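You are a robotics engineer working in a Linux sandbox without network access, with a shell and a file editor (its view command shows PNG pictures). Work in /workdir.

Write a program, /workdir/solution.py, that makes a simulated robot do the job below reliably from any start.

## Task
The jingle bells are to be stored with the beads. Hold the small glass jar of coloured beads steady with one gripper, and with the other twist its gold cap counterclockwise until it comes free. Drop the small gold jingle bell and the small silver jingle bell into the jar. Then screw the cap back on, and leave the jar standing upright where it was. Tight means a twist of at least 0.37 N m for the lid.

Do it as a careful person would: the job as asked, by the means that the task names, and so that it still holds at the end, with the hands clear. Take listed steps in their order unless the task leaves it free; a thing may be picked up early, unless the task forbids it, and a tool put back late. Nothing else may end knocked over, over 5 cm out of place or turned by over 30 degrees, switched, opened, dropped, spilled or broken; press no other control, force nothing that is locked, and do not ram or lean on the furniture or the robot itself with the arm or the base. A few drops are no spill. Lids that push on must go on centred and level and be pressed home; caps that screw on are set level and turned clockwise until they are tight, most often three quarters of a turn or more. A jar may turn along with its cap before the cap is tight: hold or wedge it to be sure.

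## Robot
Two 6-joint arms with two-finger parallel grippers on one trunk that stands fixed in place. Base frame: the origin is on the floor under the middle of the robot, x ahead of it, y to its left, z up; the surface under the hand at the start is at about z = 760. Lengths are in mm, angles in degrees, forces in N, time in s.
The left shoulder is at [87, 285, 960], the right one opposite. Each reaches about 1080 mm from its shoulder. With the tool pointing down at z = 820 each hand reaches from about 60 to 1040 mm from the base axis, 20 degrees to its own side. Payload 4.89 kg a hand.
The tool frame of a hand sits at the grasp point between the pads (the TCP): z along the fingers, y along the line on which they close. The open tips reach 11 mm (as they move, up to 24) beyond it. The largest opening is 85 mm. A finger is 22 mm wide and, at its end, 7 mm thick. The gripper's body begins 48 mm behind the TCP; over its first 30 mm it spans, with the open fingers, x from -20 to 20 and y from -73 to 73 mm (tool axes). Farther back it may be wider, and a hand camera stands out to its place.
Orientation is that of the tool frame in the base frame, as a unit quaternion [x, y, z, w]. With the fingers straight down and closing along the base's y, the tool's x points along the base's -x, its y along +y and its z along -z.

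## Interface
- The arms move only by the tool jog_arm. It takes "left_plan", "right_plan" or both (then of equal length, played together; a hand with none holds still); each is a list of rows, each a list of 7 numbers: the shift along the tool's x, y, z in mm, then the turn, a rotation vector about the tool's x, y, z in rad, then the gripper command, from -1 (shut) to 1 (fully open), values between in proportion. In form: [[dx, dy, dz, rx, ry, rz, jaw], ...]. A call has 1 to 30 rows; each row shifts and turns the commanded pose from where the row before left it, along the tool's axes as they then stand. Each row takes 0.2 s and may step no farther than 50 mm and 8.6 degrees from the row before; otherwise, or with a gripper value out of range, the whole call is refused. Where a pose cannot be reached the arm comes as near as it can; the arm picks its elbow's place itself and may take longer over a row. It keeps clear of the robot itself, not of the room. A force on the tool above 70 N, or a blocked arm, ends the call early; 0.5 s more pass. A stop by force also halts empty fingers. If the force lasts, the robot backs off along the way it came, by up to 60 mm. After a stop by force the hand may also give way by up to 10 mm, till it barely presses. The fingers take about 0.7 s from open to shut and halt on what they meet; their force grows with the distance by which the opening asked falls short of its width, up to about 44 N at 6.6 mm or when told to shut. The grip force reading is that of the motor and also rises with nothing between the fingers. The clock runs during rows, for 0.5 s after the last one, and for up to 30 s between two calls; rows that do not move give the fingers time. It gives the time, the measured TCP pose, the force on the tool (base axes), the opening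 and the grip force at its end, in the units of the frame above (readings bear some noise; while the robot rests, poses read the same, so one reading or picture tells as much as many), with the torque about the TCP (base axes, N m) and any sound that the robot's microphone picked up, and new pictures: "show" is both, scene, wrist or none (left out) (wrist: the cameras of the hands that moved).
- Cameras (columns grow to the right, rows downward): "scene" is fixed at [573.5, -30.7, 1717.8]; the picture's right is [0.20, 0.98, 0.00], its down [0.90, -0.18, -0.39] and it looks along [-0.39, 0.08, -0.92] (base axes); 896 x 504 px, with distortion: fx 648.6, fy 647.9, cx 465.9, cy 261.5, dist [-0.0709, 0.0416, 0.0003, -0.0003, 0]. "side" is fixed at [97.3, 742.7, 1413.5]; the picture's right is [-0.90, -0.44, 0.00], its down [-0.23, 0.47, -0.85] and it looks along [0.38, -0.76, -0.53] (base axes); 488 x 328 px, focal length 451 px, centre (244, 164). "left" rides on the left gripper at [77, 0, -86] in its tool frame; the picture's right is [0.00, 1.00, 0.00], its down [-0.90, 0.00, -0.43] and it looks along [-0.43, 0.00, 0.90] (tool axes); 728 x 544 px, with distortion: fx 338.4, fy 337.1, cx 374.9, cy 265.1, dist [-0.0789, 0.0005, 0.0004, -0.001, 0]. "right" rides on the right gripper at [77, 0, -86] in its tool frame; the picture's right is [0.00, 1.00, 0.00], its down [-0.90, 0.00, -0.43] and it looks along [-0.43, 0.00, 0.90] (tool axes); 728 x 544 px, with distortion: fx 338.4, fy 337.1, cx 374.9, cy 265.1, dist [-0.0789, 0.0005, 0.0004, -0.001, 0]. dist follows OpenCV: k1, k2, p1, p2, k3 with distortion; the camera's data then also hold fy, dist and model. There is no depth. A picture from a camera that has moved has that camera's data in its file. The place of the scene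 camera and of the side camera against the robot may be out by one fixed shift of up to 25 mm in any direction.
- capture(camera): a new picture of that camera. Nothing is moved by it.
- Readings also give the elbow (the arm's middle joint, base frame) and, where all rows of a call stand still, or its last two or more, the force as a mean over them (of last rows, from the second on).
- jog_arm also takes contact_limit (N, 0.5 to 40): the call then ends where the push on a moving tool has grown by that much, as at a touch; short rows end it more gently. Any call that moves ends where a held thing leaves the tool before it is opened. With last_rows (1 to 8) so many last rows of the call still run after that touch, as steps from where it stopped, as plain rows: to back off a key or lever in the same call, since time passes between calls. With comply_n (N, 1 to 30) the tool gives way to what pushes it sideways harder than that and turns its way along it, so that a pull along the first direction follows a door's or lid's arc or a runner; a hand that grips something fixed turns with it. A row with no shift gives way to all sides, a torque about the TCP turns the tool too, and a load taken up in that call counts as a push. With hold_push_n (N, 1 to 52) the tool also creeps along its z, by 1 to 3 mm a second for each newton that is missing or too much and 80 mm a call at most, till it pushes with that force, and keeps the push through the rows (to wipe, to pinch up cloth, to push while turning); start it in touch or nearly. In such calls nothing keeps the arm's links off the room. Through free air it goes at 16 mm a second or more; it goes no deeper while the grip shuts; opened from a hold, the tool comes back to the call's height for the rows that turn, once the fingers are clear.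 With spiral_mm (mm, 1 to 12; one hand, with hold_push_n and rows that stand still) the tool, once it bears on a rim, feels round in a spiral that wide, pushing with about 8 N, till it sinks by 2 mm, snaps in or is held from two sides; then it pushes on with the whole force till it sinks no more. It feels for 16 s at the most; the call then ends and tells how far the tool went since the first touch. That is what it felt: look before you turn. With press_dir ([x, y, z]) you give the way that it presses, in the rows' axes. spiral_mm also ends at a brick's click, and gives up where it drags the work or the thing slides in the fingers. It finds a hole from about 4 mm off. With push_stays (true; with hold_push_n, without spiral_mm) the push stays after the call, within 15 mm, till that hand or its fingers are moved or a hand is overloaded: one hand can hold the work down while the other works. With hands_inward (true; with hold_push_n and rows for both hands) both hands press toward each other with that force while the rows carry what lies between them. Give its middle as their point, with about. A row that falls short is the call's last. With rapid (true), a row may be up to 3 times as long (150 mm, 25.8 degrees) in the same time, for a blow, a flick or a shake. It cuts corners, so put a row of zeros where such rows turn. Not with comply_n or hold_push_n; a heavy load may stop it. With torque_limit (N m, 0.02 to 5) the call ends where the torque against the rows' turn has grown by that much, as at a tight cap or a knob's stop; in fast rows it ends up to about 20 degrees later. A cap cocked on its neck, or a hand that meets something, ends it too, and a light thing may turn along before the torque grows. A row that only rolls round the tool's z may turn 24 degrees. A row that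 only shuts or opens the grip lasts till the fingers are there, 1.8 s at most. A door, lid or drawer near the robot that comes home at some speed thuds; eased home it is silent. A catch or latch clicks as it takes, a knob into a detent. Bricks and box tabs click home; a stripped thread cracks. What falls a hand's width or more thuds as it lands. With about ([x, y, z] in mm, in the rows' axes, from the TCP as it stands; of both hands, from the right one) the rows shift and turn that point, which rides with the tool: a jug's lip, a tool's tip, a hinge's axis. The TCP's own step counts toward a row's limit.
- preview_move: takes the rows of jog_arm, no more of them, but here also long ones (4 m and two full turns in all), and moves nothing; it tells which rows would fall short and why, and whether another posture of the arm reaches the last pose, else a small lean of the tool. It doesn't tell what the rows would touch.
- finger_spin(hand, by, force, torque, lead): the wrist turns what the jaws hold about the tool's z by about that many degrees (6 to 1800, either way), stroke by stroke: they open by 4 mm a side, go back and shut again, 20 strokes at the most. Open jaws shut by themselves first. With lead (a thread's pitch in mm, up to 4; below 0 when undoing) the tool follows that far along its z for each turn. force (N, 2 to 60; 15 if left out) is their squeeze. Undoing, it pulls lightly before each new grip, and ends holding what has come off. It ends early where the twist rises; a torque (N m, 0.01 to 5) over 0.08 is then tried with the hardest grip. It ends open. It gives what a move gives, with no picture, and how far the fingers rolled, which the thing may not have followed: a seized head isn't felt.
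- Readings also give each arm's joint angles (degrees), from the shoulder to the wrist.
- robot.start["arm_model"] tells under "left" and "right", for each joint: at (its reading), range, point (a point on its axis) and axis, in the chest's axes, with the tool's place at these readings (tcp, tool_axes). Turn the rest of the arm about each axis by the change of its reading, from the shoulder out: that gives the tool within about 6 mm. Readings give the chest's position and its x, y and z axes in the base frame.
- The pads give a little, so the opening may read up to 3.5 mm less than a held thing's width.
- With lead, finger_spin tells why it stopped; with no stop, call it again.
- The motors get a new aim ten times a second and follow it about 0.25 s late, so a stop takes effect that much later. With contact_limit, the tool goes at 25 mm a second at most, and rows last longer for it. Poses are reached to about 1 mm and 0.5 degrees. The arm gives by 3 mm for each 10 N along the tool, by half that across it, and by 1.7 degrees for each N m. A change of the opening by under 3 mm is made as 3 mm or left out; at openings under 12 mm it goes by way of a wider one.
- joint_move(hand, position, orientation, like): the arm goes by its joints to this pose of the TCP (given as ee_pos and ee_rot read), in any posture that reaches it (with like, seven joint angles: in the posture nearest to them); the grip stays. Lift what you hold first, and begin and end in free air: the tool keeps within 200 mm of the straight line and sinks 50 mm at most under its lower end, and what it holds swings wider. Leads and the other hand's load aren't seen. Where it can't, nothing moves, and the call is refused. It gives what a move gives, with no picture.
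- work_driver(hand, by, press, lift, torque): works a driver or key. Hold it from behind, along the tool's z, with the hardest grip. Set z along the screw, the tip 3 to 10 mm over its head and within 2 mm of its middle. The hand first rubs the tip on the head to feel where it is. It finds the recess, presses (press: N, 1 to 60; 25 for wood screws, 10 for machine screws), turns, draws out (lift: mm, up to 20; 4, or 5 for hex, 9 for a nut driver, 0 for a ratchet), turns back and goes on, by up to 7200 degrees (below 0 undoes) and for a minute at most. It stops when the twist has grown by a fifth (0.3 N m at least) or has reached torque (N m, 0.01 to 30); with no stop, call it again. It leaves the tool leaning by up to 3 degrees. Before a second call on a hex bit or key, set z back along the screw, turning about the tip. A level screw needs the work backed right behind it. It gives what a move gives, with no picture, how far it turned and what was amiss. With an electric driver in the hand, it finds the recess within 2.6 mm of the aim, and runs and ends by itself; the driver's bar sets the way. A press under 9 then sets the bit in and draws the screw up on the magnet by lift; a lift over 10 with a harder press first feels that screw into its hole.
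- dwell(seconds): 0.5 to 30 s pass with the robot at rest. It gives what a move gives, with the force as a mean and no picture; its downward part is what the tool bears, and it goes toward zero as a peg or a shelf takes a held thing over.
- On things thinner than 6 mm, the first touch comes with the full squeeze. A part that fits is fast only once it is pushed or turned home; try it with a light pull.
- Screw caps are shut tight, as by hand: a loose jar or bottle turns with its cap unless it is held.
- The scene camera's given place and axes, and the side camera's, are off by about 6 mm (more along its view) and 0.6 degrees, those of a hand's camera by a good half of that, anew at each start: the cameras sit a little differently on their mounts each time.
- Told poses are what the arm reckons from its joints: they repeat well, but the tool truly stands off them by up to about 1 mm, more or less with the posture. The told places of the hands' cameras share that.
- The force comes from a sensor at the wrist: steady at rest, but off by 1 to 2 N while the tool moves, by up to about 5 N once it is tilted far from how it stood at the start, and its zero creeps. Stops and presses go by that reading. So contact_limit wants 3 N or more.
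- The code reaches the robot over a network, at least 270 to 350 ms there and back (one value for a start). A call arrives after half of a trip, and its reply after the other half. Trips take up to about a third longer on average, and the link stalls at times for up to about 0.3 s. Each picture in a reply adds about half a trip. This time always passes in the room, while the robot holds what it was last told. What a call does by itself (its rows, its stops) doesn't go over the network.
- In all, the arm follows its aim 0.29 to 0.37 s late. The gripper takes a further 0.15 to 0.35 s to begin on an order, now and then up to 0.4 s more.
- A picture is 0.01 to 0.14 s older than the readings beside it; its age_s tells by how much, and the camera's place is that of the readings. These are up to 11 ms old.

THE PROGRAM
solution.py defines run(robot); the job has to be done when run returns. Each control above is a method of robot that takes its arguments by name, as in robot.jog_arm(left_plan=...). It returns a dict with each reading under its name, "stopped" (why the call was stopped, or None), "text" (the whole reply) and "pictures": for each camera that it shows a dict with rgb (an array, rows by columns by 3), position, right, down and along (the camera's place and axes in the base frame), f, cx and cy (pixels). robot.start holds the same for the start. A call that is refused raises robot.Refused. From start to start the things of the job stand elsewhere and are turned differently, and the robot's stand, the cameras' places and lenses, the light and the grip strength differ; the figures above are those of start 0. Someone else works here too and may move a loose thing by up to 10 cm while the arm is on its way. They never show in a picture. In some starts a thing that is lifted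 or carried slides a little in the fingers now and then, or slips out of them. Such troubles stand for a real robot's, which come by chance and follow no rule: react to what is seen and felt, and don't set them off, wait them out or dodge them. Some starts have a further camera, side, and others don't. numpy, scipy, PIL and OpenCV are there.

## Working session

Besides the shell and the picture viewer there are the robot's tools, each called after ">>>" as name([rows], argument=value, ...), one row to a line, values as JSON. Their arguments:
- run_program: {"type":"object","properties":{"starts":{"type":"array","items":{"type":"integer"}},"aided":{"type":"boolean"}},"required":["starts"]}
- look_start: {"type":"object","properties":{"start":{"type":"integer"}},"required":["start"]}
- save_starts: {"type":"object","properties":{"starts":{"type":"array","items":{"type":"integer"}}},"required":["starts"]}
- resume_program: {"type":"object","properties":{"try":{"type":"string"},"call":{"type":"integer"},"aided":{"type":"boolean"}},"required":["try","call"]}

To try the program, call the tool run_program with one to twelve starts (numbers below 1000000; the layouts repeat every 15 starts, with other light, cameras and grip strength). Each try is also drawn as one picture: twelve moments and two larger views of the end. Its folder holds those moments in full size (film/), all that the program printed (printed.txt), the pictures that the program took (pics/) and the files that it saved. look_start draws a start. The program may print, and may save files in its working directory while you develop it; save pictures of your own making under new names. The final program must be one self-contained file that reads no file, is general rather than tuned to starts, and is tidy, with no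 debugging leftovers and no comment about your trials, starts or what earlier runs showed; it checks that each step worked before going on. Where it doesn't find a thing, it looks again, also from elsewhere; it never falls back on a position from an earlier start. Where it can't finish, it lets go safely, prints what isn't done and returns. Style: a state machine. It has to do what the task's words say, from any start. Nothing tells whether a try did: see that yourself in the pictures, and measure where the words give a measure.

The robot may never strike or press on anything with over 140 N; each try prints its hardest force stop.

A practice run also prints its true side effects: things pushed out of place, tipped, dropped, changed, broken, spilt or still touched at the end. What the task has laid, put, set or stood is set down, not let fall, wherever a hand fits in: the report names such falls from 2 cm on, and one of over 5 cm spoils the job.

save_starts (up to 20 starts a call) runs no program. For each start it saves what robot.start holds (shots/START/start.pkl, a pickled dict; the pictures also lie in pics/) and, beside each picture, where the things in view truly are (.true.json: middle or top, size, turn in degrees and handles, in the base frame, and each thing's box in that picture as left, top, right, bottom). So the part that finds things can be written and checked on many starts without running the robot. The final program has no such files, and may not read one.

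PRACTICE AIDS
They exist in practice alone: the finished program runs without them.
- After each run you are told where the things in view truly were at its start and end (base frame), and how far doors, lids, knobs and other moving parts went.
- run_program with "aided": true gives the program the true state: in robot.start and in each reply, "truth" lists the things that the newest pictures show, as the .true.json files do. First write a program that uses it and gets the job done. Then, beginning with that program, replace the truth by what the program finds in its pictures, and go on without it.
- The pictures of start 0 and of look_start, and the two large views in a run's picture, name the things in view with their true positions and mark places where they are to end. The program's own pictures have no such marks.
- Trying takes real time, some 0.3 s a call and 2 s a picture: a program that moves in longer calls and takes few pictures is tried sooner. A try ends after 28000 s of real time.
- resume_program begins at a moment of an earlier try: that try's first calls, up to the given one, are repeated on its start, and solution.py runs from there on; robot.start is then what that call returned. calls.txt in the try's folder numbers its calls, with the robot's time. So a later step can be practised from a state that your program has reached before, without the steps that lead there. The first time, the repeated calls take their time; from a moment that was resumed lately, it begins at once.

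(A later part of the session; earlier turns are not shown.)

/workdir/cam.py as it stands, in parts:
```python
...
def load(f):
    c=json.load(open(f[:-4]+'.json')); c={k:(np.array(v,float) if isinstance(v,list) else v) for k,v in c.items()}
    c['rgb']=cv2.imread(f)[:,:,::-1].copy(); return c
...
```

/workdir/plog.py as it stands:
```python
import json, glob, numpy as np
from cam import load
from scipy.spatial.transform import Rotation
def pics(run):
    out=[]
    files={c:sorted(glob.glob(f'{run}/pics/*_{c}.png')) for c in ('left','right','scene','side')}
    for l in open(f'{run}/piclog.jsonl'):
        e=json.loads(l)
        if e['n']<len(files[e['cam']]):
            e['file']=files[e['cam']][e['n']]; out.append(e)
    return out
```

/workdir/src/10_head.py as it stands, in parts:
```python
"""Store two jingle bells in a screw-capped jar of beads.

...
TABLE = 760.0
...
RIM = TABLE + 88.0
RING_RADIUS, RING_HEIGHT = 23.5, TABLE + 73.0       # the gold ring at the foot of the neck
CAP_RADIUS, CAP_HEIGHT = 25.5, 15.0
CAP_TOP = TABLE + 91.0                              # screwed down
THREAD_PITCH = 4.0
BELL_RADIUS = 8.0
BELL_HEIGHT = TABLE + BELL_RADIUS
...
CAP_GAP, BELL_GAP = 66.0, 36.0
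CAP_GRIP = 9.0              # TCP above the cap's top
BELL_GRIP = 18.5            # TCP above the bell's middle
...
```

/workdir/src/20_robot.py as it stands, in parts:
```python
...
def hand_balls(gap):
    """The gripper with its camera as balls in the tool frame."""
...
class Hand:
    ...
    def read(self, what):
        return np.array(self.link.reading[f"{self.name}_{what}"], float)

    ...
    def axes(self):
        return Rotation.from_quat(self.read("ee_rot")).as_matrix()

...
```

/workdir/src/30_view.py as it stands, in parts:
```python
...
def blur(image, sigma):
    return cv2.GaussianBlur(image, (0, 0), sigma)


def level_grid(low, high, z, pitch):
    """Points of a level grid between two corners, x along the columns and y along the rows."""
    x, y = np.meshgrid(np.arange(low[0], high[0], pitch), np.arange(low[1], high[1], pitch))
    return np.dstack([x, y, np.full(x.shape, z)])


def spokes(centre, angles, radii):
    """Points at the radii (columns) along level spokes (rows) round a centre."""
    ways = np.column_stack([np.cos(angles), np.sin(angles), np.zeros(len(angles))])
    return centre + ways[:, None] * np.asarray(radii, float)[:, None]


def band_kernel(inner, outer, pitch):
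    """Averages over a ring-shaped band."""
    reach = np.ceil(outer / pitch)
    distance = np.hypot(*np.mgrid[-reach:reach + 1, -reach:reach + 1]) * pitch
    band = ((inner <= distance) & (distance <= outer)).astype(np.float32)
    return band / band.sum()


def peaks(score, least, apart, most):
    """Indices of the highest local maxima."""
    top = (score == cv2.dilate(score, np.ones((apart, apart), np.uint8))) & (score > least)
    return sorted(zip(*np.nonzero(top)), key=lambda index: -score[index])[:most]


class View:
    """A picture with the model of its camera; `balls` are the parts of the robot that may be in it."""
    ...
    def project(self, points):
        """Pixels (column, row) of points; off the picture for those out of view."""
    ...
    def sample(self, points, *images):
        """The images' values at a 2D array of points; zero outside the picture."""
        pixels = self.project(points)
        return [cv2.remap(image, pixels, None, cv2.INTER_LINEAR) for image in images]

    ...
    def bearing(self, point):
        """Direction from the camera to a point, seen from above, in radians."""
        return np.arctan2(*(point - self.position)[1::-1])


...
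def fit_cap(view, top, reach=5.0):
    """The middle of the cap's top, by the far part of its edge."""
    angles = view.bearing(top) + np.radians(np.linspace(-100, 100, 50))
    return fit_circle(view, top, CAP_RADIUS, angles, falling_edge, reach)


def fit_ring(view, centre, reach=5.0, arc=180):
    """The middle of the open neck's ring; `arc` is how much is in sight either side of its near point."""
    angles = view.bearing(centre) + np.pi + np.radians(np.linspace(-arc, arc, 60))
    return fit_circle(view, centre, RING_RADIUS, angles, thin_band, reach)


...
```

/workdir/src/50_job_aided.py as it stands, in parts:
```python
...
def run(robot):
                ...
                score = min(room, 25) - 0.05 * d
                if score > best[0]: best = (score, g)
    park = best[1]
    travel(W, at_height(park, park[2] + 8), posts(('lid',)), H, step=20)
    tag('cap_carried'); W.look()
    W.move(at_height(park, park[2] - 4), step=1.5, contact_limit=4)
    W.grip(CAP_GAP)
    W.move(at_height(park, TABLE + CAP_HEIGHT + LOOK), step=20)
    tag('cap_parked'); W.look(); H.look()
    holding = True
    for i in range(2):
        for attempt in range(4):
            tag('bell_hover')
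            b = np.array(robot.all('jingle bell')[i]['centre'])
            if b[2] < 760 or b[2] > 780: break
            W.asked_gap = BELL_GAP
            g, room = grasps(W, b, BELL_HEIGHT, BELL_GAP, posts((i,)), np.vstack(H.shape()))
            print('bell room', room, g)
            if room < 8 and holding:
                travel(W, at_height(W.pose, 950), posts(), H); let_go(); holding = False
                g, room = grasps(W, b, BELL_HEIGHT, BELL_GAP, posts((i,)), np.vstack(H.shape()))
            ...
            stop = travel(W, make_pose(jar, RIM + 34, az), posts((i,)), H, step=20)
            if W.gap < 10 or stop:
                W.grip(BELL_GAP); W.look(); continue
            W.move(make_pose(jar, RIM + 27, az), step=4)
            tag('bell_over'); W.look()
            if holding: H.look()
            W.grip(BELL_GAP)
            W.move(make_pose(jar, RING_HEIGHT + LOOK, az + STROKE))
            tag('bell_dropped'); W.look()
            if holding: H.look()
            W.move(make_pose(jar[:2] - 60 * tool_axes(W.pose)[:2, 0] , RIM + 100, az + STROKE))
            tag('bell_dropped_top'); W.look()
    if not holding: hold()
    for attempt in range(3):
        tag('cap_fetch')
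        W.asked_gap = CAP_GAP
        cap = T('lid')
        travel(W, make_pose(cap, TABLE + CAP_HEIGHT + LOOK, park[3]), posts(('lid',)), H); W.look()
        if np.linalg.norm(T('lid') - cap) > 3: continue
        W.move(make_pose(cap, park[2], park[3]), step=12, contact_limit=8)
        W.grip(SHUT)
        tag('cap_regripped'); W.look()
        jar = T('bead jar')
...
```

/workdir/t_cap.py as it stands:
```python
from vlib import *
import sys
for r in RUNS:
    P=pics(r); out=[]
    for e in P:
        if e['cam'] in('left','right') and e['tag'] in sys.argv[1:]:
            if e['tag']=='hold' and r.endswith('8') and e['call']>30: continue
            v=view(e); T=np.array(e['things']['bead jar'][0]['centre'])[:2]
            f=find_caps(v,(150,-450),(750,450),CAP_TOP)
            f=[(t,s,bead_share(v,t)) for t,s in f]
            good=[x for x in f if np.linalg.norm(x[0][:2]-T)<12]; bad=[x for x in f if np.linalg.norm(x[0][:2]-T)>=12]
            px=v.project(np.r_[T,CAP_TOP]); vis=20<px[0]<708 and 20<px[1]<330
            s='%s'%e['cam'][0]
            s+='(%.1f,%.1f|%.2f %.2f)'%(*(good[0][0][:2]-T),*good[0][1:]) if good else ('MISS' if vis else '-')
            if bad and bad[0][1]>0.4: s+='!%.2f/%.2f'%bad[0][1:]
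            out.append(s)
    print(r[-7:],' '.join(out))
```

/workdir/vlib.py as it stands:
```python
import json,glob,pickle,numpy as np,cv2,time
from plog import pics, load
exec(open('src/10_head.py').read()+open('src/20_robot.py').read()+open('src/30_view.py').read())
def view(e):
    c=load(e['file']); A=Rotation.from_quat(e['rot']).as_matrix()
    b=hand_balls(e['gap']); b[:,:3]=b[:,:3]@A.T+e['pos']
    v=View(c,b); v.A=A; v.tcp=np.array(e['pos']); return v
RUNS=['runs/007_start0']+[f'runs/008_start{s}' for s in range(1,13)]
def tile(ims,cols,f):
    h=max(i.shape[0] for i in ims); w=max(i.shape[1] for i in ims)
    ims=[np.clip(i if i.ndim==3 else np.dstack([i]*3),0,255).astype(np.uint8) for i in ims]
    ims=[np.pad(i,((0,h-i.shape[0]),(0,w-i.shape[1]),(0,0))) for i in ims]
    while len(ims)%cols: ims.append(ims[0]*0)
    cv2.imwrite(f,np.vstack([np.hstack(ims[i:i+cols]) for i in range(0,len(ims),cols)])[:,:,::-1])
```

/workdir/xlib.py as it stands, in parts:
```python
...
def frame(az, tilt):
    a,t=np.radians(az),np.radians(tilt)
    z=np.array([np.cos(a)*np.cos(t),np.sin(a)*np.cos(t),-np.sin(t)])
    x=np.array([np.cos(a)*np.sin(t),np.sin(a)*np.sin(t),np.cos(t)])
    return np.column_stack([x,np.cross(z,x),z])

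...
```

View /workdir/tmp/a.png

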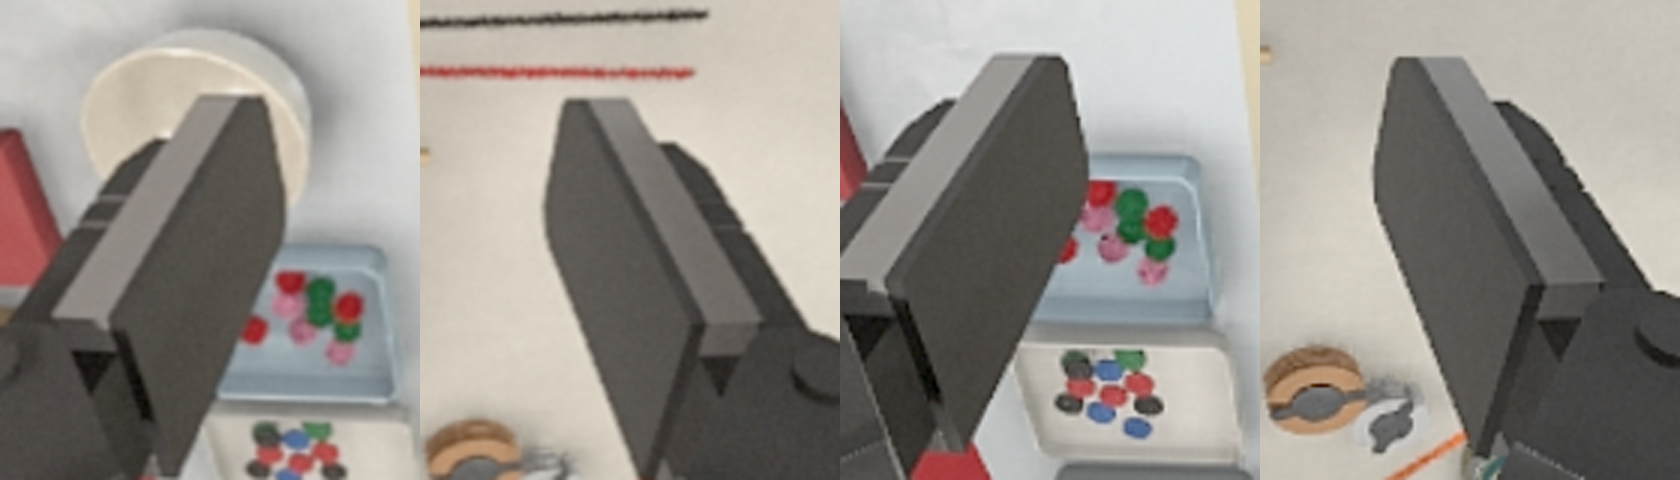

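```bash
cd /workdir; cat >> src/30_view.py <<'E'


def camera_offset(views, tcp, axes, gap):
    """By how much a hand's camera sits off its given place, in the tool frame.

    The open fingertips are dark against the table. The views must be of one hand, turned alike
    in all of them; tcp is its place in the last.
    """
    brightest = np.log(np.max([view.grey for view in views], axis=0) + 0.05)
    inner, outer, tip = gap / 2, gap / 2 + 7.0, 11.0
    edges = [((11, inner + 1.5, tip), (11, outer - 1, tip), (1, 0, 1)),
             ((8, inner, tip), (-8, inner, tip), (0, -1, 0.5)),
             ((-11, inner, tip - 3), (-11, inner, tip - 22), (0, -1, 0)),
             ((11, outer, tip - 2), (11, outer, tip - 8), (0, 1, 0))]
    points = np.vstack([np.linspace(a, b, 8) for a, b, _ in edges])
    normals = np.repeat([np.divide(n, np.linalg.norm(n)) for _, _, n in edges], 8, axis=0)
    points, normals = (np.vstack([v, v * [1, -1, 1]]) @ axes.T for v in (points, normals))
    offset = np.zeros(3)
    for step, count in ((1.5, 9), (0.6, 4), (0.2, 4)):
        trials = offset + step * np.mgrid[(slice(-count, count + 1),) * 3].reshape(3, -1).T
        seen = tcp + points - (trials @ axes.T)[:, None]
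        image, probe = blur(brightest, 1.0 + step), (0.3 + 0.7 * step) * normals
        contrast = views[-1].sample(seen + probe, image)[0] - views[-1].sample(seen - probe, image)[0]
        offset = trials[contrast.mean(axis=1).argmax()]
    return offset
E
cat >> vlib.py <<'E'
_cal={}
def cal(r,c):
    if (r,c) not in _cal:
        es=[e for e in pics(r) if e['tag']=='survey' and e['cam']==c][:4]; vs=[view(e) for e in es]
        _cal[r,c]=camera_offset(vs,vs[-1].tcp,vs[-1].A,es[-1]['gap'])
    return _cal[r,c]
def cview(r,e):
    c=load(e['file']); A=Rotation.from_quat(e['rot']).as_matrix()
    c['position']=c['position']+A@cal(r,e['cam'])
    b=hand_balls(e['gap']); b[:,:3]=b[:,:3]@A.T+e['pos']
    v=View(c,b); v.A=A; v.tcp=np.array(e['pos']); return v
E
python3 - <<'E'
from vlib import *
O=np.array([cal(r,c) for r in RUNS for c in ('left','right')]); print(O.round(1).reshape(-1,6)); print(O.mean(0),O.std(0))
E
sed -i 's/v=view(e)/v=cview(r,e)/' t_cap.py; python3 t_cap.py hold cap_hover
```

```text
[[-4.1  2.2  0.9  1.9  1.5  1.1]
 [ 2.1 -0.6  1.8  5.6  2.4  0.9]
 [ 2.2  3.2 -0.7  1.8  2.4 -5.4]
 [-1.5 -3.4  1.7  3.9  1.5  3.6]
 [-0.2  0.9  0.7 -0.2  0.4  5.8]
 [-4.9  5.8  1.   3.2 -1.7 -1.4]
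 [-0.4 -3.4 -2.8  1.7  3.4  8.7]
 [ 1.9  0.4  0.9 -0.9  2.6  4.1]
 [ 0.  -2.8  0.7  1.9 -1.1 -3.8]
 [ 3.  -0.7 -1.3  1.1 -3.2 -2.4]
 [-0.6  2.1  2.7  0.6  5.1  2.8]
 [ 1.3 -0.2 -3.6  1.1  0.6  0.8]
 [ 3.2 -3.2  3.2  2.8  3.9 -3. ]]
[1.01923077 0.69615385 0.65384615] [2.2535475  2.58702097 3.09493765]
_start0 l(0.4,-1.4|1.00 0.11)!0.60/0.00 l(0.4,-2.1|1.00 0.12)!0.76/0.00 l(0.4,-1.0|1.00 0.15)!0.55/0.00 l(0.8,0.0|1.00 0.10) r(2.0,-1.2|0.86 0.09) r(-1.7,-1.8|1.00 0.09) lMISS!0.46/0.00 lMISS!0.84/0.00 l(-0.3,3.9|0.07 0.12)!0.57/0.00 lMISS
_start1 l(-1.3,-0.5|1.00 0.08)!0.50/0.00 l(-0.5,0.0|0.93 0.18)!0.68/0.00 l(-0.3,-0.2|1.00 0.21)!0.52/0.00 l(-0.5,-0.6|1.00 0.07) r(-1.1,-2.2|0.66 0.13) r(-3.5,0.2|0.94 0.10)
_start2 l(-1.6,-0.5|1.00 0.08) l(-1.1,0.4|0.86 0.09) l(-1.0,0.3|0.86 0.12) l(-1.4,0.2|1.00 0.09) r(0.4,-3.1|0.78 0.06) r(-2.3,-1.6|0.98 0.12)
_start3 l(-3.4,-2.9|0.82 0.04)!0.45/0.00 l(-2.8,-3.1|0.94 0.15) l(-1.9,-2.0|0.86 0.16) l(-1.0,-0.8|1.00 0.10) r(1.1,-1.5|1.00 0.03)
_start4 l(-1.8,-4.2|0.65 0.09)!0.50/0.00 l(-1.0,-3.0|0.99 0.19) l(-0.4,-1.3|0.88 0.22)!0.42/0.00 l(-0.3,0.3|0.88 0.06) r(0.6,-2.7|0.60 0.08) r(-3.6,-0.4|0.78 0.09)
_start5 l(-1.1,-1.8|1.00 0.09)!0.46/0.00 l(-1.3,-1.7|0.94 0.11) l(-0.2,-0.2|0.78 0.12) l(-0.5,-0.2|1.00 0.16) r(0.3,-2.0|1.00 0.08) r(-1.9,0.3|1.00 0.10)!0.52/0.00
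_start6 l(-0.0,-0.9|1.00 0.12)!0.50/0.00 l(-0.1,-1.5|1.00 0.15) l(-0.0,-0.7|0.80 0.19) l(-0.4,-0.4|1.00 0.12) r(0.6,-2.4|0.76 0.08) r(-1.4,-0.5|0.96 0.11)
_start7 l(-1.5,-1.1|1.00 0.14)!0.56/0.00 l(-0.4,-0.1|0.83 0.17)!0.76/0.00 l(-0.3,0.2|0.86 0.19)!0.54/0.00 l(-0.3,0.6|1.00 0.16) r(-0.1,-2.7|0.62 0.05) r(-2.4,-0.4|0.90 0.05) l(-2.6,-3.5|0.81 0.21)!0.58/0.00 l(-3.4,-5.7|0.64 0.22)!0.74/0.00 l(-3.5,-4.8|0.64 0.25)!0.49/0.00 l(-3.0,-3.6|0.66 0.14)
_start8 l(0.3,0.4|1.00 0.08) l(1.3,1.2|0.84 0.16) l(0.8,0.8|0.94 0.21) l(0.3,0.7|1.00 0.06) r(0.5,-2.6|1.00 0.05) r(-2.6,-1.4|1.00 0.08)
_start9 l(-0.9,-1.3|1.00 0.10)!0.49/0.00 l(-0.6,-0.5|0.94 0.15) l(-0.7,-0.3|0.94 0.13) l(-0.4,0.2|1.00 0.11) r(-0.7,-3.0|1.00 0.04)
start10 l(-1.6,-1.1|1.00 0.14)!0.54/0.00 l(-0.7,-0.9|1.00 0.20)!0.78/0.00 l(-0.2,-1.0|0.92 0.21)!0.54/0.00 l(0.2,-0.3|1.00 0.11)!0.62/0.00 r(0.0,-4.9|0.72 0.07) r(-4.3,-0.2|0.74 0.08)
start11 l(-1.1,-0.8|1.00 0.12)!0.66/0.00 l(0.0,0.0|0.86 0.18)!0.66/0.00 l(-0.1,0.7|0.78 0.20)!0.62/0.00 l(0.1,0.5|1.00 0.19) r(2.0,-4.0|0.58 0.07) r(-2.8,-1.1|0.80 0.06)
start12 l(0.9,0.2|0.98 0.10) l(1.0,-0.0|0.96 0.19) l(0.7,-0.7|0.92 0.22) l(0.6,-0.5|1.00 0.08) r(-1.0,-3.1|0.72 0.10)!0.52/0.00 r(-4.2,0.3|0.68 0.16)
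```

```bash
cd /workdir; cat > t_bias.py <<'E'
from vlib import *
from scipy.optimize import least_squares
def edgepts(v,c,radius,angles,resp,w=3.5):
    pixel=np.linalg.norm(c-v.position)/v.focal[0]; pitch=pixel/4
    off=np.arange(-w-4*pixel,w+4*pixel,pitch)
    pr=np.mean([v.sample(spokes(c,angles+s,radius+off),v.yellow)[0] for s in(-.02,0,.02)],0)
    st=resp(pr,pitch)*(abs(off)<=w); m=off[st.argmax(1)]; ok=st.max(1)>.06
    p=c+np.column_stack([np.cos(angles),np.sin(angles),0*angles])*(radius+m)[:,None]
    d=p-v.position; return d[ok]
D=[]
for r in RUNS:
    if r[-2:] in('t1','t7','11'): tags=('hold','cap_hover'); lim=32
    else: tags=('hold','cap_hover','cap_parked','cap_fetch','closed','bell_dropped','held'); lim=999
    for e in pics(r):
        if e['cam'] not in('left','right') or e['tag'] not in tags or e['call']>lim: continue
        if e['cam']=='left' and e['call']>30 : continue
        v=cview(r,e); ring=e['tag']=='bell_dropped'
        if ring:
            T=np.r_[e['things']['bead jar'][0]['centre'][:2],RING_HEIGHT]; c,s=fit_ring(v,T)
            d=edgepts(v,c,RING_RADIUS,np.radians(np.arange(0,360,6)),thin_band,2.5)
        else:
            tab=e['tag'] in('cap_parked','cap_fetch')
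            T=np.r_[e['things']['lid'][0]['centre'][:2],TABLE+CAP_HEIGHT if tab else CAP_TOP]; c,s=fit_cap(v,T)
            d=edgepts(v,c,CAP_RADIUS,v.bearing(c)+np.radians(np.linspace(-95,95,50)),falling_edge)
        if s>.5: D.append((ring,e['tag'],v.position,v.A,T,d,r,e['cam']))
pickle.dump(D,open('tmp/D.pkl','wb'))
def res(p,split=False):
    out=[]
    for ring,tag,pos,A,T,d,r,cam in D:
        o=pos+A@p[:3]; z=T[2]+(p[6] if ring else p[4] if T[2]>800 else p[7]); P=o+d*((z-o[2])/d[:,2:])
        out.append((np.linalg.norm(P[:,:2]-T[:2],axis=1)-(p[5] if ring else p[3]))*(1 if tag!='hold' else .5))
    return out if split else np.concatenate(out)
s=least_squares(res,[0,0,0,25,0,23.5,0,0],loss='soft_l1',f_scale=.7); print(len(D),s.x.round(2),np.median(abs(s.fun)))
E
python3 t_bias.py
```

```text
127 [-1.17  0.17 -0.75 25.04 -0.92 23.74 -0.98 -1.51] 0.39874454858278163
```

```bash
cd /workdir; python3 - <<'E'
import re
p='src/10_head.py'; s=open(p).read()
s=s.replace("RING_RADIUS, RING_HEIGHT = 23.5, TABLE + 73.0 ","RING_RADIUS, RING_HEIGHT = 23.75, TABLE + 72.0")
s=s.replace("CAP_RADIUS, CAP_HEIGHT = 25.5, 15.0","CAP_RADIUS, CAP_HEIGHT = 25.0, 13.8                 # of the rounded edge of its top")
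s=s.replace("CAP_TOP = TABLE + 91.0 ","CAP_TOP = TABLE + 90.0 ")
s=s.replace("CAP_GRIP = 9.0 ","CAP_GRIP = 10.0")
open(p,'w').write(s)
p='src/30_view.py'; s=open(p).read()
s=s.replace("""    inner, outer, tip = gap / 2, gap / 2 + 7.0, 11.0
    edges = [((11, inner + 1.5, tip), (11, outer - 1, tip), (1, 0, 1)),
             ((8, inner, tip), (-8, inner, tip), (0, -1, 0.5)),
             ((-11, inner, tip - 3), (-11, inner, tip - 22), (0, -1, 0)),
             ((11, outer, tip - 2), (11, outer, tip - 8), (0, 1, 0))]
""","""    near, far, inner, outer, tip = 9.8, -12.2, gap / 2, gap / 2 + 7.0, 10.3
    edges = [((near, inner + 1.5, tip), (near, outer - 1, tip), (1, 0, 1)),     # from, to, outward
             ((near - 3, inner, tip), (far + 3, inner, tip), (0, -1, 0.5)),
             ((far, inner, tip - 3), (far, inner, tip - 22), (0, -1, 0)),
             ((near, outer, tip - 2), (near, outer, tip - 8), (0, 1, 0))]
""")
open(p,'w').write(s)
E
python3 t_bias.py; python3 t_cap.py hold cap_hover | cut -c1-200;  python3 t_cap.py survey | sed 's/|/ /g' | cut -c1-260
```

```text
127 [ 2.000e-02  1.400e-01 -1.200e-01  2.506e+01 -8.000e-02  2.378e+01
 -2.600e-01 -6.100e-01] 0.385087137476785
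_start0 l(0.5,-1.1|1.00 0.12)!0.46/0.00 l(0.4,-2.0|1.00 0.13)!0.72/0.00 l(0.7,-0.8|1.00 0.17)!0.57/0.00 l(0.9,0.3|1.00 0.12) r(0.2,1.3|1.00 0.08) r(1.0,-0.3|1.00 0.08)!0.44/0.28 lMISS!0.52/0.00 lMISS!
_start1 l(-1.1,-0.3|0.99 0.07)!0.62/0.00 l(-0.4,0.2|0.99 0.20)!0.67/0.00 l(-0.1,0.1|1.00 0.21)!0.48/0.00 l(-0.1,-0.4|1.00 0.06) r(-1.8,0.9|0.88 0.10) r(-0.5,0.4|1.00 0.10)
_start2 l(-1.2,-0.5|1.00 0.08) l(-0.8,0.1|1.00 0.12) l(-0.8,0.2|1.00 0.12) l(-0.9,0.1|1.00 0.09) r(-0.2,-0.3|1.00 0.05) r(0.7,-1.3|1.00 0.11)
_start3 l(-3.3,-2.4|0.76 0.04)!0.45/0.00 l(-2.5,-2.7|0.94 0.17) l(-1.6,-1.8|0.87 0.18) l(-0.4,-0.6|0.99 0.08) r(0.9,1.0|1.00 0.03)
_start4 l(-1.9,-4.3|0.67 0.09)!0.50/0.00 l(-1.1,-3.0|0.99 0.17) l(-0.4,-1.3|0.88 0.23) l(-0.1,0.3|0.86 0.06) r(-0.4,0.2|0.90 0.06) r(-0.6,-0.5|1.00 0.09)
_start5 l(-0.2,-0.4|1.00 0.08)!0.42/0.00 l(-0.6,-0.1|1.00 0.10) l(0.4,1.6|1.00 0.14) l(0.1,1.6|1.00 0.16) r(0.1,-0.1|1.00 0.06) r(0.0,0.5|1.00 0.08)!0.44/0.00
_start6 l(0.2,-0.5|1.00 0.13)!0.62/0.00 l(0.2,-1.2|1.00 0.15) l(0.6,-0.7|1.00 0.18) l(0.2,-0.2|1.00 0.10) r(0.0,0.2|1.00 0.07) r(1.4,-0.2|1.00 0.08)
_start7 l(-1.3,-0.9|1.00 0.14)!0.58/0.00 l(-0.0,-0.1|1.00 0.18)!0.70/0.00 l(0.1,0.3|1.00 0.23)!0.58/0.00 l(-0.2,0.9|1.00 0.16) r(-0.7,0.5|0.86 0.04) r(0.6,-0.4|1.00 0.04) l(-2.5,-3.2|0.78 0.19)!0.58/0
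_start8 l(0.8,0.9|0.98 0.08) l(1.9,1.5|1.00 0.18) l(1.2,1.3|1.00 0.22) l(0.8,1.2|1.00 0.05) r(0.0,0.6|1.00 0.03) r(0.6,-0.9|1.00 0.06)
_start9 l(-0.6,-1.0|1.00 0.09)!0.47/0.00 l(-0.1,-0.3|1.00 0.17) l(-0.3,0.0|1.00 0.15) l(0.0,0.4|1.00 0.09) r(-0.9,-0.4|1.00 0.04)
start10 l(-0.7,0.4|1.00 0.14)!0.52/0.00 l(0.3,0.4|1.00 0.18)!0.70/0.00 l(0.9,0.4|1.00 0.22)!0.61/0.00 l(1.2,1.1|1.00 0.10)!0.51/0.00 r(0.5,-1.9|1.00 0.04) r(-1.4,-0.4|1.00 0.08)
start11 l(-0.9,-0.8|1.00 0.11)!0.70/0.00 l(0.2,-0.1|1.00 0.16)!0.62/0.00 l(0.3,0.6|0.90 0.21)!0.80/0.00 l(0.4,0.5|0.98 0.16) r(1.0,-1.2|0.88 0.08) r(0.2,-1.0|1.00 0.04)
start12 l(1.2,0.3|1.00 0.11) l(0.8,-0.0|0.96 0.20) l(0.6,-0.6|0.98 0.24) l(0.5,-0.5|1.00 0.08) r(0.1,-0.4|1.00 0.09)!0.52/0.00 r(-1.3,0.2|0.88 0.14)
_start0 l(-1.0,0.2 1.00 0.07)!0.92/0.00 r(0.6,-1.9 1.00 0.14)!0.52/0.00 l(-0.3,0.2 1.00 0.12)!0.94/0.00 r(1.0,-1.2 1.00 0.08)!0.62/0.00 l(-0.1,-0.6 1.00 0.13)!0.80/0.00 r(1.7,-1.7 1.00 0.09) l(-0.2,-0.9 0.74 0.06)!0.82/0.00 r(1.7,-2.6 1.00 0.12)!0.84/0.00
_start1 l(-0.5,-0.1 0.66 0.10)!0.92/0.00 r(-0.9,0.9 1.00 0.30)!0.60/0.00 l(-0.8,0.5 1.00 0.13)!0.96/0.00 r(-1.7,-0.2 1.00 0.21)!0.96/0.00 l(-0.1,1.2 0.98 0.06)!0.92/0.00 r(-0.8,1.0 1.00 0.13)!0.74/0.00 l(-0.8,0.7 0.94 0.00)!0.76/0.00 r(-1.4,1.8 0.70 0.16)!0.76
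_start2 l(-0.3,-0.1 1.00 0.06)!0.96/0.00 r(-0.8,-3.5 1.00 0.06) l(-0.6,-0.1 1.00 0.10)!0.92/0.00 r(-0.1,-2.8 1.00 0.04)!0.70/0.00 l(0.2,1.3 0.10 0.06)!0.82/0.00 r-!0.56/0.00 l-!0.82/0.00 r-!0.70/0.00
_start3 l(-2.1,0.2 0.88 0.00)!0.84/0.00 r(1.6,0.8 0.57 0.25)!0.60/0.00 l(-1.8,0.6 0.85 0.02)!0.90/0.00 r(1.2,0.8 1.00 0.15)!0.96/0.00 l-!0.80/0.00 r(0.9,1.2 0.33 0.17)!0.54/0.00 l-!0.84/0.00 r-!0.68/0.00
_start4 l(-2.9,-2.6 0.88 0.08)!0.98/0.00 r(-1.4,-2.7 0.98 0.20)!0.50/0.00 l(-3.2,-2.3 0.96 0.12)!0.96/0.00 r(-1.3,-1.9 1.00 0.15)!0.96/0.00 l(-3.2,-2.8 0.79 0.01)!0.94/0.00 r(-1.3,0.0 0.70 0.16)!0.64/0.00 l(-2.5,-1.9 0.71 0.00)!0.86/0.00 r-!0.60/0.00
_start5 l(-1.2,-1.0 1.00 0.00)!0.92/0.00 r(-2.1,3.2 0.72 0.20) l(-1.9,-1.5 1.00 0.09)!0.90/0.00 r(-1.3,1.8 1.00 0.10)!0.54/0.00 l-!0.80/0.00 r-!0.52/0.00 l-!0.82/0.00 r-!0.94/0.00
_start6 l(0.3,-1.6 1.00 0.04)!0.92/0.00 r(-1.0,0.1 1.00 0.15)!0.96/0.00 l(0.8,-1.7 1.00 0.09)!0.92/0.00 r(-0.9,-0.4 1.00 0.06) l-!0.78/0.00 r-!0.90/0.00 l-!0.82/0.00 r-!0.96/0.00
_start7 l(-0.8,-1.3 0.60 0.04)!0.92/0.00 r(-0.9,-1.4 0.96 0.14)!0.66/0.00 l(-1.7,-0.5 0.92 0.10)!0.94/0.00 r(-1.2,-1.4 1.00 0.09)!0.96/0.00 l(-0.1,-1.9 1.00 0.08)!0.80/0.00 r(-0.3,-0.9 1.00 0.10)!0.66/0.00 l(-0.7,-1.8 1.00 0.01)!0.84/0.00 r(0.6,-4.2 0.66 0.13)
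_start8 l(2.2,-1.6 1.00 0.16)!0.92/0.00 r(0.3,-0.7 0.96 0.08)!0.42/0.00 l(2.7,-2.1 1.00 0.21)!0.90/0.00 r(0.3,-0.9 1.00 0.00)!1.00/0.00 l-!0.86/0.00 r-!0.66/0.01 l-!0.88/0.00 r-!0.58/0.00
_start9 l(-1.2,-0.5 1.00 0.01)!0.96/0.00 r(1.5,-6.0 0.63 0.24)!0.42/0.00 l(-0.9,-0.5 1.00 0.06)!0.98/0.00 r(-0.6,0.5 1.00 0.16)!0.94/0.00 l-!0.84/0.00 r(-4.9,2.0 0.15 0.16)!0.50/0.00 l-!0.86/0.00 r-!0.46/0.00
start10 l(0.2,-0.8 1.00 0.12)!0.94/0.00 r(-3.9,-1.0 1.00 0.20)!0.42/0.00 l(-0.2,-1.4 0.78 0.11)!1.00/0.00 r(-4.6,-1.6 1.00 0.13)!0.76/0.00 l(0.1,-0.5 1.00 0.09)!0.84/0.00 r(-3.0,0.7 1.00 0.12)!0.58/0.00 l(0.2,-0.3 1.00 0.03)!0.86/0.00 r(-3.1,1.4 1.00 0.17)!0.7
start11 l(-2.0,-0.9 0.80 0.08)!0.90/0.00 r(-2.1,-3.1 1.00 0.22)!0.44/0.00 l(-1.6,-0.4 0.94 0.08)!0.94/0.00 r(-1.9,-2.7 1.00 0.12)!0.68/0.00 l(-0.8,0.2 1.00 0.03)!0.82/0.00 r(-0.6,-2.0 0.76 0.14) l(-0.5,-0.1 1.00 0.00)!0.80/0.00 r-!0.84/0.00
start12 l-!0.94/0.00 r(-1.7,-0.9 0.90 0.00)!0.62/0.00 l-!0.92/0.00 r(-2.0,-0.8 1.00 0.03)!0.94/0.00 l-!0.70/0.00 r-!0.68/0.00 l-!0.84/0.00 r-!0.64/0.00
```

```bash
cd /workdir
cat > t_bell.py <<'E'
from vlib import *
def patch(view,centre,radii,n=24):
    ahead=centre-view.position; ahead/=np.linalg.norm(ahead)
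    a=np.cross(ahead,view.axes[1]); a/=np.linalg.norm(a); b=np.cross(ahead,a)
    t=np.linspace(0,2*np.pi,n,endpoint=False)
    return centre+(np.cos(t)[:,None]*a+np.sin(t)[:,None]*b)[:,None]*np.asarray(radii)[:,None]
def cands(view,low,high):
    grid=level_grid(low,high,BELL_HEIGHT,1.0)
    grey,yellow,free=view.sample(grid,view.grey,view.yellow,cv2.erode(view.free,np.ones((15,15)),borderValue=0))
    tone=np.log(blur(grey,0.8)+0.15)
    busy=np.minimum(np.hypot(*np.gradient(tone))+np.hypot(*np.gradient(blur(yellow,.8))),0.1)
    score=(cv2.filter2D(busy,-1,band_kernel(0,8,1))-cv2.filter2D(busy,-1,band_kernel(12,18,1)))*(free>.9)
    return [(grid[i],score[i]) for i in peaks(score,0.008,15,40)]
def feats(view,c):
    pixel=np.linalg.norm(c-view.position)/view.focal[0]
    R=np.arange(0,20.1,.5)
    rgb=blur(view.rgb,max(.6,.6/pixel)); best=None
    for step in (1.5,.5):
        tr=[c+[dx,dy,0] for dx in step*np.arange(-2,3) for dy in step*np.arange(-2,3)]
        P=np.log(view.sample(np.vstack([patch(view,t,[6.7,9.3]) for t in tr]),rgb)[0]+.15).reshape(len(tr),24,2,3)
        e=np.abs(P[:,:,0]-P[:,:,1]).max(-1); c=tr[np.sqrt(e).mean(1).argmax()]
    P,G=view.sample(patch(view,c,R),rgb,view.gold); L=np.log(P+.15)
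    step=np.abs(L[:,13]-L[:,19]).max(-1)
    out=np.abs(np.diff(L[:,22::2],axis=1)).max(-1).sum(1)
    ins=L[:,:14].mean(-1); w=np.broadcast_to(R[:14]+.3,ins.shape); m=np.average(ins,weights=w); sd=np.sqrt(np.average((ins-m)**2,weights=w))
    bg=np.median(L[:,24:36].reshape(-1,3),0)
    mean=np.average(P[:,:13].reshape(-1,3),0,weights=w[:,:13].ravel())
    return c,dict(step=np.percentile(step,25),stepm=np.median(step),out=np.median(out),out75=np.percentile(out,75),sd=sd,dark=bg.mean()-m,bg=np.exp(bg.mean())-.15,gold=np.median(G[:,4:13]),chroma=(mean.max()-mean.min())/mean.max(),hi=ins.max()-np.median(ins),pix=pixel)
if __name__=='__main__':
    rows=[]
    for r in RUNS:
        for e in pics(r):
            if e['cam'] not in('left','right') or e['tag'] not in('survey','start','bell_hover'): continue
            if e['tag']=='bell_hover' and r[-2:] in('t1','t7','11'): continue
            v=cview(r,e); T=np.array([t['centre'] for t in e['things'].get('jingle bell',[])],float).reshape(-1,3); T=T[T[:,2]<775]
            got=set()
            for c,s in cands(v,(150,-500),(800,600)):
                c,f=feats(v,c); d=np.linalg.norm(T[:,:2]-c[:2],axis=1) if len(T) else np.array([99])
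                f['s']=s; f['true']=d.min()<7; f['d']=d.min(); f['c']=c; f['r']=r; f['tag']=e['tag']
                u=v.project(c).astype(int); h=int(22/f['pix']); f['im']=cv2.resize(cv2.getRectSubPix(v.rgb*200,(2*h,2*h),(float(u[0]),float(u[1]))),(48,48))
                rows.append(f)
                if f['true']: got.add(d.argmin())
            for i,t in enumerate(T):
                u=v.project(np.r_[t[:2],768])
                if i not in got and 15<u[0]<713 and 15<u[1]<310: print('miss',r,e['file'][-13:],e['tag'],t,u.round())
    pickle.dump(rows,open('tmp/rows.pkl','wb'))
    for k in 'step stepm out out75 sd dark bg gold chroma hi s d'.split():
        a=np.array([f[k] for f in rows if f['true']]); b=np.array([f[k] for f in rows if not f['true']])
        print(k,len(a),np.percentile(a,[0,5,25,50,75,95,100]).round(2),len(b),np.percentile(b,[5,25,50,75,95]).round(2))
E
time python3 t_bell.py
```

```text
miss runs/008_start2 /006_left.png survey [323. -33. 770.] [109. 171.]
miss runs/008_start4 /002_left.png survey [ 297. -220.  770.] [ 35. 152.]
miss runs/008_start4 /006_left.png survey [ 344. -139.  770.] [ 41. 189.]
miss runs/008_start5 /000_left.png start [ 352. -145.  770.] [16. 37.]
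miss runs/008_start10 014_right.png survey [325.  -5. 770.] [504.  16.]
step 212 [0.02 0.08 0.13 0.23 0.54 0.65 0.71] 5628 [0.01 0.01 0.02 0.04 0.09]
stepm 212 [0.07 0.14 0.22 0.31 0.64 0.76 0.92] 5628 [0.02 0.05 0.07 0.11 0.22]
out 212 [0.01 0.05 0.07 0.09 0.11 0.16 0.34] 5628 [0.03 0.05 0.07 0.12 0.22]
out75 212 [0.01 0.09 0.13 0.18 0.23 0.32 1.68] 5628 [0.06 0.11 0.19 0.36 0.71]
sd 212 [0.07 0.12 0.14 0.17 0.19 0.24 0.32] 5628 [0.06 0.16 0.24 0.32 0.43]
dark 212 [0.1  0.21 0.29 0.39 0.54 0.65 0.71] 5628 [-0.1   0.13  0.24  0.31  0.43]
bg 212 [0.5  0.62 0.74 0.83 0.93 1.03 1.2 ] 5628 [0.35 0.68 0.8  0.9  1.  ]
gold 212 [-0.09 -0.    0.03  0.08  0.57  0.6   0.63] 5628 [-0.02  0.09  0.13  0.26  0.53]
chroma 212 [0.   0.01 0.03 0.09 0.64 0.7  0.74] 5628 [0.02 0.12 0.27 0.36 0.58]
hi 212 [0.1  0.25 0.33 0.39 0.49 0.64 0.74] 5628 [0.04 0.14 0.21 0.31 0.63]
s 212 [0.04 0.06 0.07 0.07 0.08 0.08 0.09] 5628 [0.03 0.05 0.05 0.05 0.06]
d 212 [0.   0.5  1.12 2.06 3.16 5.06 6.36] 5628 [124.58 276.68 358.63 433.55 538.84]
real	1m10.535s
user	1m9.118s
sys	0m2.137s
```

```bash
cd /workdir; python3 - <<'E'
from vlib import *
rows=pickle.load(open('tmp/rows.pkl','rb'))
def q(f): return min(f['stepm'],.35)/.35*min(1,f['s']/.06)*min(1,.2/max(f['out'],1e-3))*min(1,f['step']/.08)*min(1,f['hi']/.25)*min(1,f['dark']/.18)*(f['chroma']<.17 or f['gold']>.4)
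T=sorted([f for f in rows if f['true']],key=q); F=sorted([f for f in rows if not f['true']],key=lambda f:-q(f))
ims=[]
for f in T[:36]+T[100:112]+F[:96]:
    im=cv2.resize(np.clip(f['im'],0,255).astype(np.uint8),(72,72)); cv2.putText(im,'%.2f'%q(f),(0,10),0,.4,(255,0,255),1); cv2.putText(im,'%d,%d'%tuple(f['c'][:2]),(0,70),0,.33,(0,0,255),1); ims.append(im)
tile(ims,24,'tmp/a.png')
print(np.percentile([q(f) for f in T],[5,10,25,50]).round(2))
E
```

```text
[0.36 0.45 0.61 0.86]
```

View /workdir/tmp/a.png

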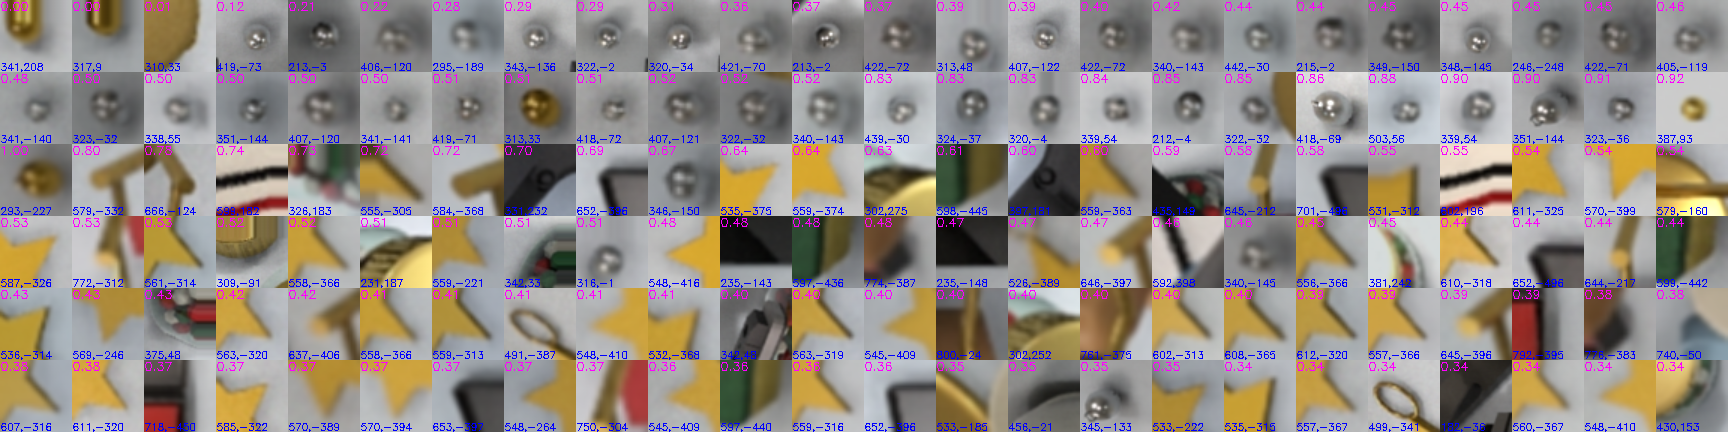

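```bash
cd /workdir; cat >> src/30_view.py <<'E'


def judge_bell(view, centre):
    """(middle, kind, how sure) of a small shiny ball lying on the table near a place."""
    ahead = (centre - view.position) / np.linalg.norm(centre - view.position)
    across = np.cross(ahead, view.axes[1])
    across /= np.linalg.norm(across)
    angles = np.radians(np.arange(0, 360, 15))[:, None]
    ways = np.cos(angles) * across + np.sin(angles) * np.cross(ahead, across)
    radii = np.arange(0.0, 17.0)
    blue = np.ascontiguousarray(view.rgb[..., 2])

    def profiles(middle, image):
        return view.sample(middle + ways[:, None] * radii[:, None], image)[0]

    def rim(middle):
        tone = np.log(profiles(middle, blue) + 0.15)
        return np.clip(tone[:, 9:11].mean(axis=1) - tone[:, 5:8].mean(axis=1), -0.1, 0.3).mean()

    for step in (1.5, 0.5):
        centre = max((centre + step * np.array([dx, dy, 0]) for dx in range(-2, 3) for dy in range(-2, 3)), key=rim)
    tone, gold = np.log(profiles(centre, blue) + 0.15), profiles(centre, view.gold)
    inside, around = profiles(centre, view.rgb)[:, :7], tone[:, 10:]
    enclosed = np.clip((around.min(axis=1) - tone[:, 2:9].min(axis=1)) / 0.12, 0, 1).mean()
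    plain = np.mean((np.abs(around - np.median(around)).max(axis=1) < 0.35) & (gold[:, 11:].max(axis=1) < 0.3))
    shine = np.log(inside.mean(axis=2) + 0.15)
    shiny = min(1.0, (shine.max() - np.median(shine[:, 2:])) / 0.25)
    colour = inside[:, 2:].mean(axis=(0, 1))
    golden, grey = np.mean(gold[:, 2:7] > 0.35), np.clip(2 - np.ptp(colour) / colour.max() / 0.17, 0, 1)
    on_table = np.median(around) > np.log(0.5)
    return centre, "gold" if golden > grey else "silver", enclosed * plain * shiny * max(golden, grey) * on_table


def find_bells(view, low, high):
    """(middle, kind, how sure) of what looks like a bell on the table between two corners."""
    grid = level_grid(np.subtract(low, 20), np.add(high, 20), BELL_HEIGHT, 1.0)
    grey, yellow, free = view.sample(grid, view.grey, view.yellow, view.free)
    busy = np.hypot(*np.gradient(np.log(blur(grey, 0.8) + 0.15))) + np.hypot(*np.gradient(blur(yellow, 0.8)))
    busy = np.minimum(busy, 0.1)
    score = cv2.filter2D(busy, -1, band_kernel(0, BELL_RADIUS, 1.0)) - cv2.filter2D(busy, -1, band_kernel(12, 18, 1.0))
    score *= cv2.erode(free, np.ones((21, 21), np.uint8)) > 0.9
    return sorted((judge_bell(view, grid[index]) for index in peaks(score, 0.025, 15, 25)), key=lambda item: -item[2])
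E
cat > t_bell.py <<'E'
from vlib import *
rows=[]
for r in RUNS:
    for e in pics(r):
        if e['cam'] not in('left','right') or e['tag'] not in('survey','start','bell_hover'): continue
        if e['tag']=='bell_hover' and r[-2:] in('t1','t7','11'): continue
        v=cview(r,e); T=np.array([t['centre'] for t in e['things'].get('jingle bell',[])],float).reshape(-1,3); T=T[T[:,2]<775]
        got=set()
        for c,k,s in find_bells(v,(150,-500),(800,600)):
            d=np.linalg.norm(T[:,:2]-c[:2],axis=1) if len(T) else np.array([99])
            pix=np.linalg.norm(c-v.position)/v.focal[0]
            u=v.project(c).astype(int); h=int(22/pix)
            rows.append(dict(q=s,k=k,true=d.min()<10,d=d.min(),c=c,tag=e['tag'],im=cv2.resize(cv2.getRectSubPix(v.rgb*200,(2*h,2*h),(float(u[0]),float(u[1]))),(64,64))))
            if d.min()<10: got.add(d.argmin())
        for i,t in enumerate(T):
            u=v.project(np.r_[t[:2],768])
            if i not in got and 15<u[0]<713 and 15<u[1]<310: print('miss',r,e['file'][-13:],e['tag'],t,u.round())
T=sorted([f for f in rows if f['true']],key=lambda f:f['q']); F=sorted([f for f in rows if not f['true']],key=lambda f:-f['q'])
ims=[]
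for f in T[:48]+F[:48]:
    im=np.clip(f['im'],0,255).astype(np.uint8); cv2.putText(im,'%.2f'%f['q']+f['k'][0],(0,10),0,.4,(255,0,255),1); cv2.putText(im,'%d,%d'%tuple(f['c'][:2]),(0,62),0,.33,(0,0,255),1); ims.append(im)
tile(ims,24,'tmp/a.png')
print(len(T),np.percentile([f['q'] for f in T],[5,10,25,50]).round(2))
for k in('gold','silver'): print(k,'hover',[(round(float(f['d']),1),round(float(f['q']),2)) for f in T if f['tag']=='bell_hover' and f['k']==k])
E
time python3 t_bell.py
```

```text
miss runs/008_start2 /006_left.png survey [323. -33. 770.] [109. 171.]
miss runs/008_start5 /000_left.png start [ 352. -145.  770.] [16. 37.]
miss runs/008_start8 003_right.png survey [310.  34. 770.] [526. 154.]
miss runs/008_start10 014_right.png survey [325.  -5. 770.] [504.  16.]
204 [0.58 0.67 0.76 0.87]
gold hover [(3.5, 0.83), (2.5, 0.86), (2.9, 0.9), (3.4, 0.94), (4.5, 0.94), (4.1, 0.94), (1.8, 0.96), (1.1, 1.0)]
silver hover [(2.9, 0.68), (2.1, 0.68), (2.9, 0.7), (2.1, 0.73), (2.5, 0.77), (3.6, 0.91), (4.3, 0.92), (3.2, 0.94), (3.0, 0.94), (2.1, 0.94), (1.6, 0.95), (1.8, 0.95)]
real	0m51.234s
user	0m50.625s
sys	0m1.624s
```

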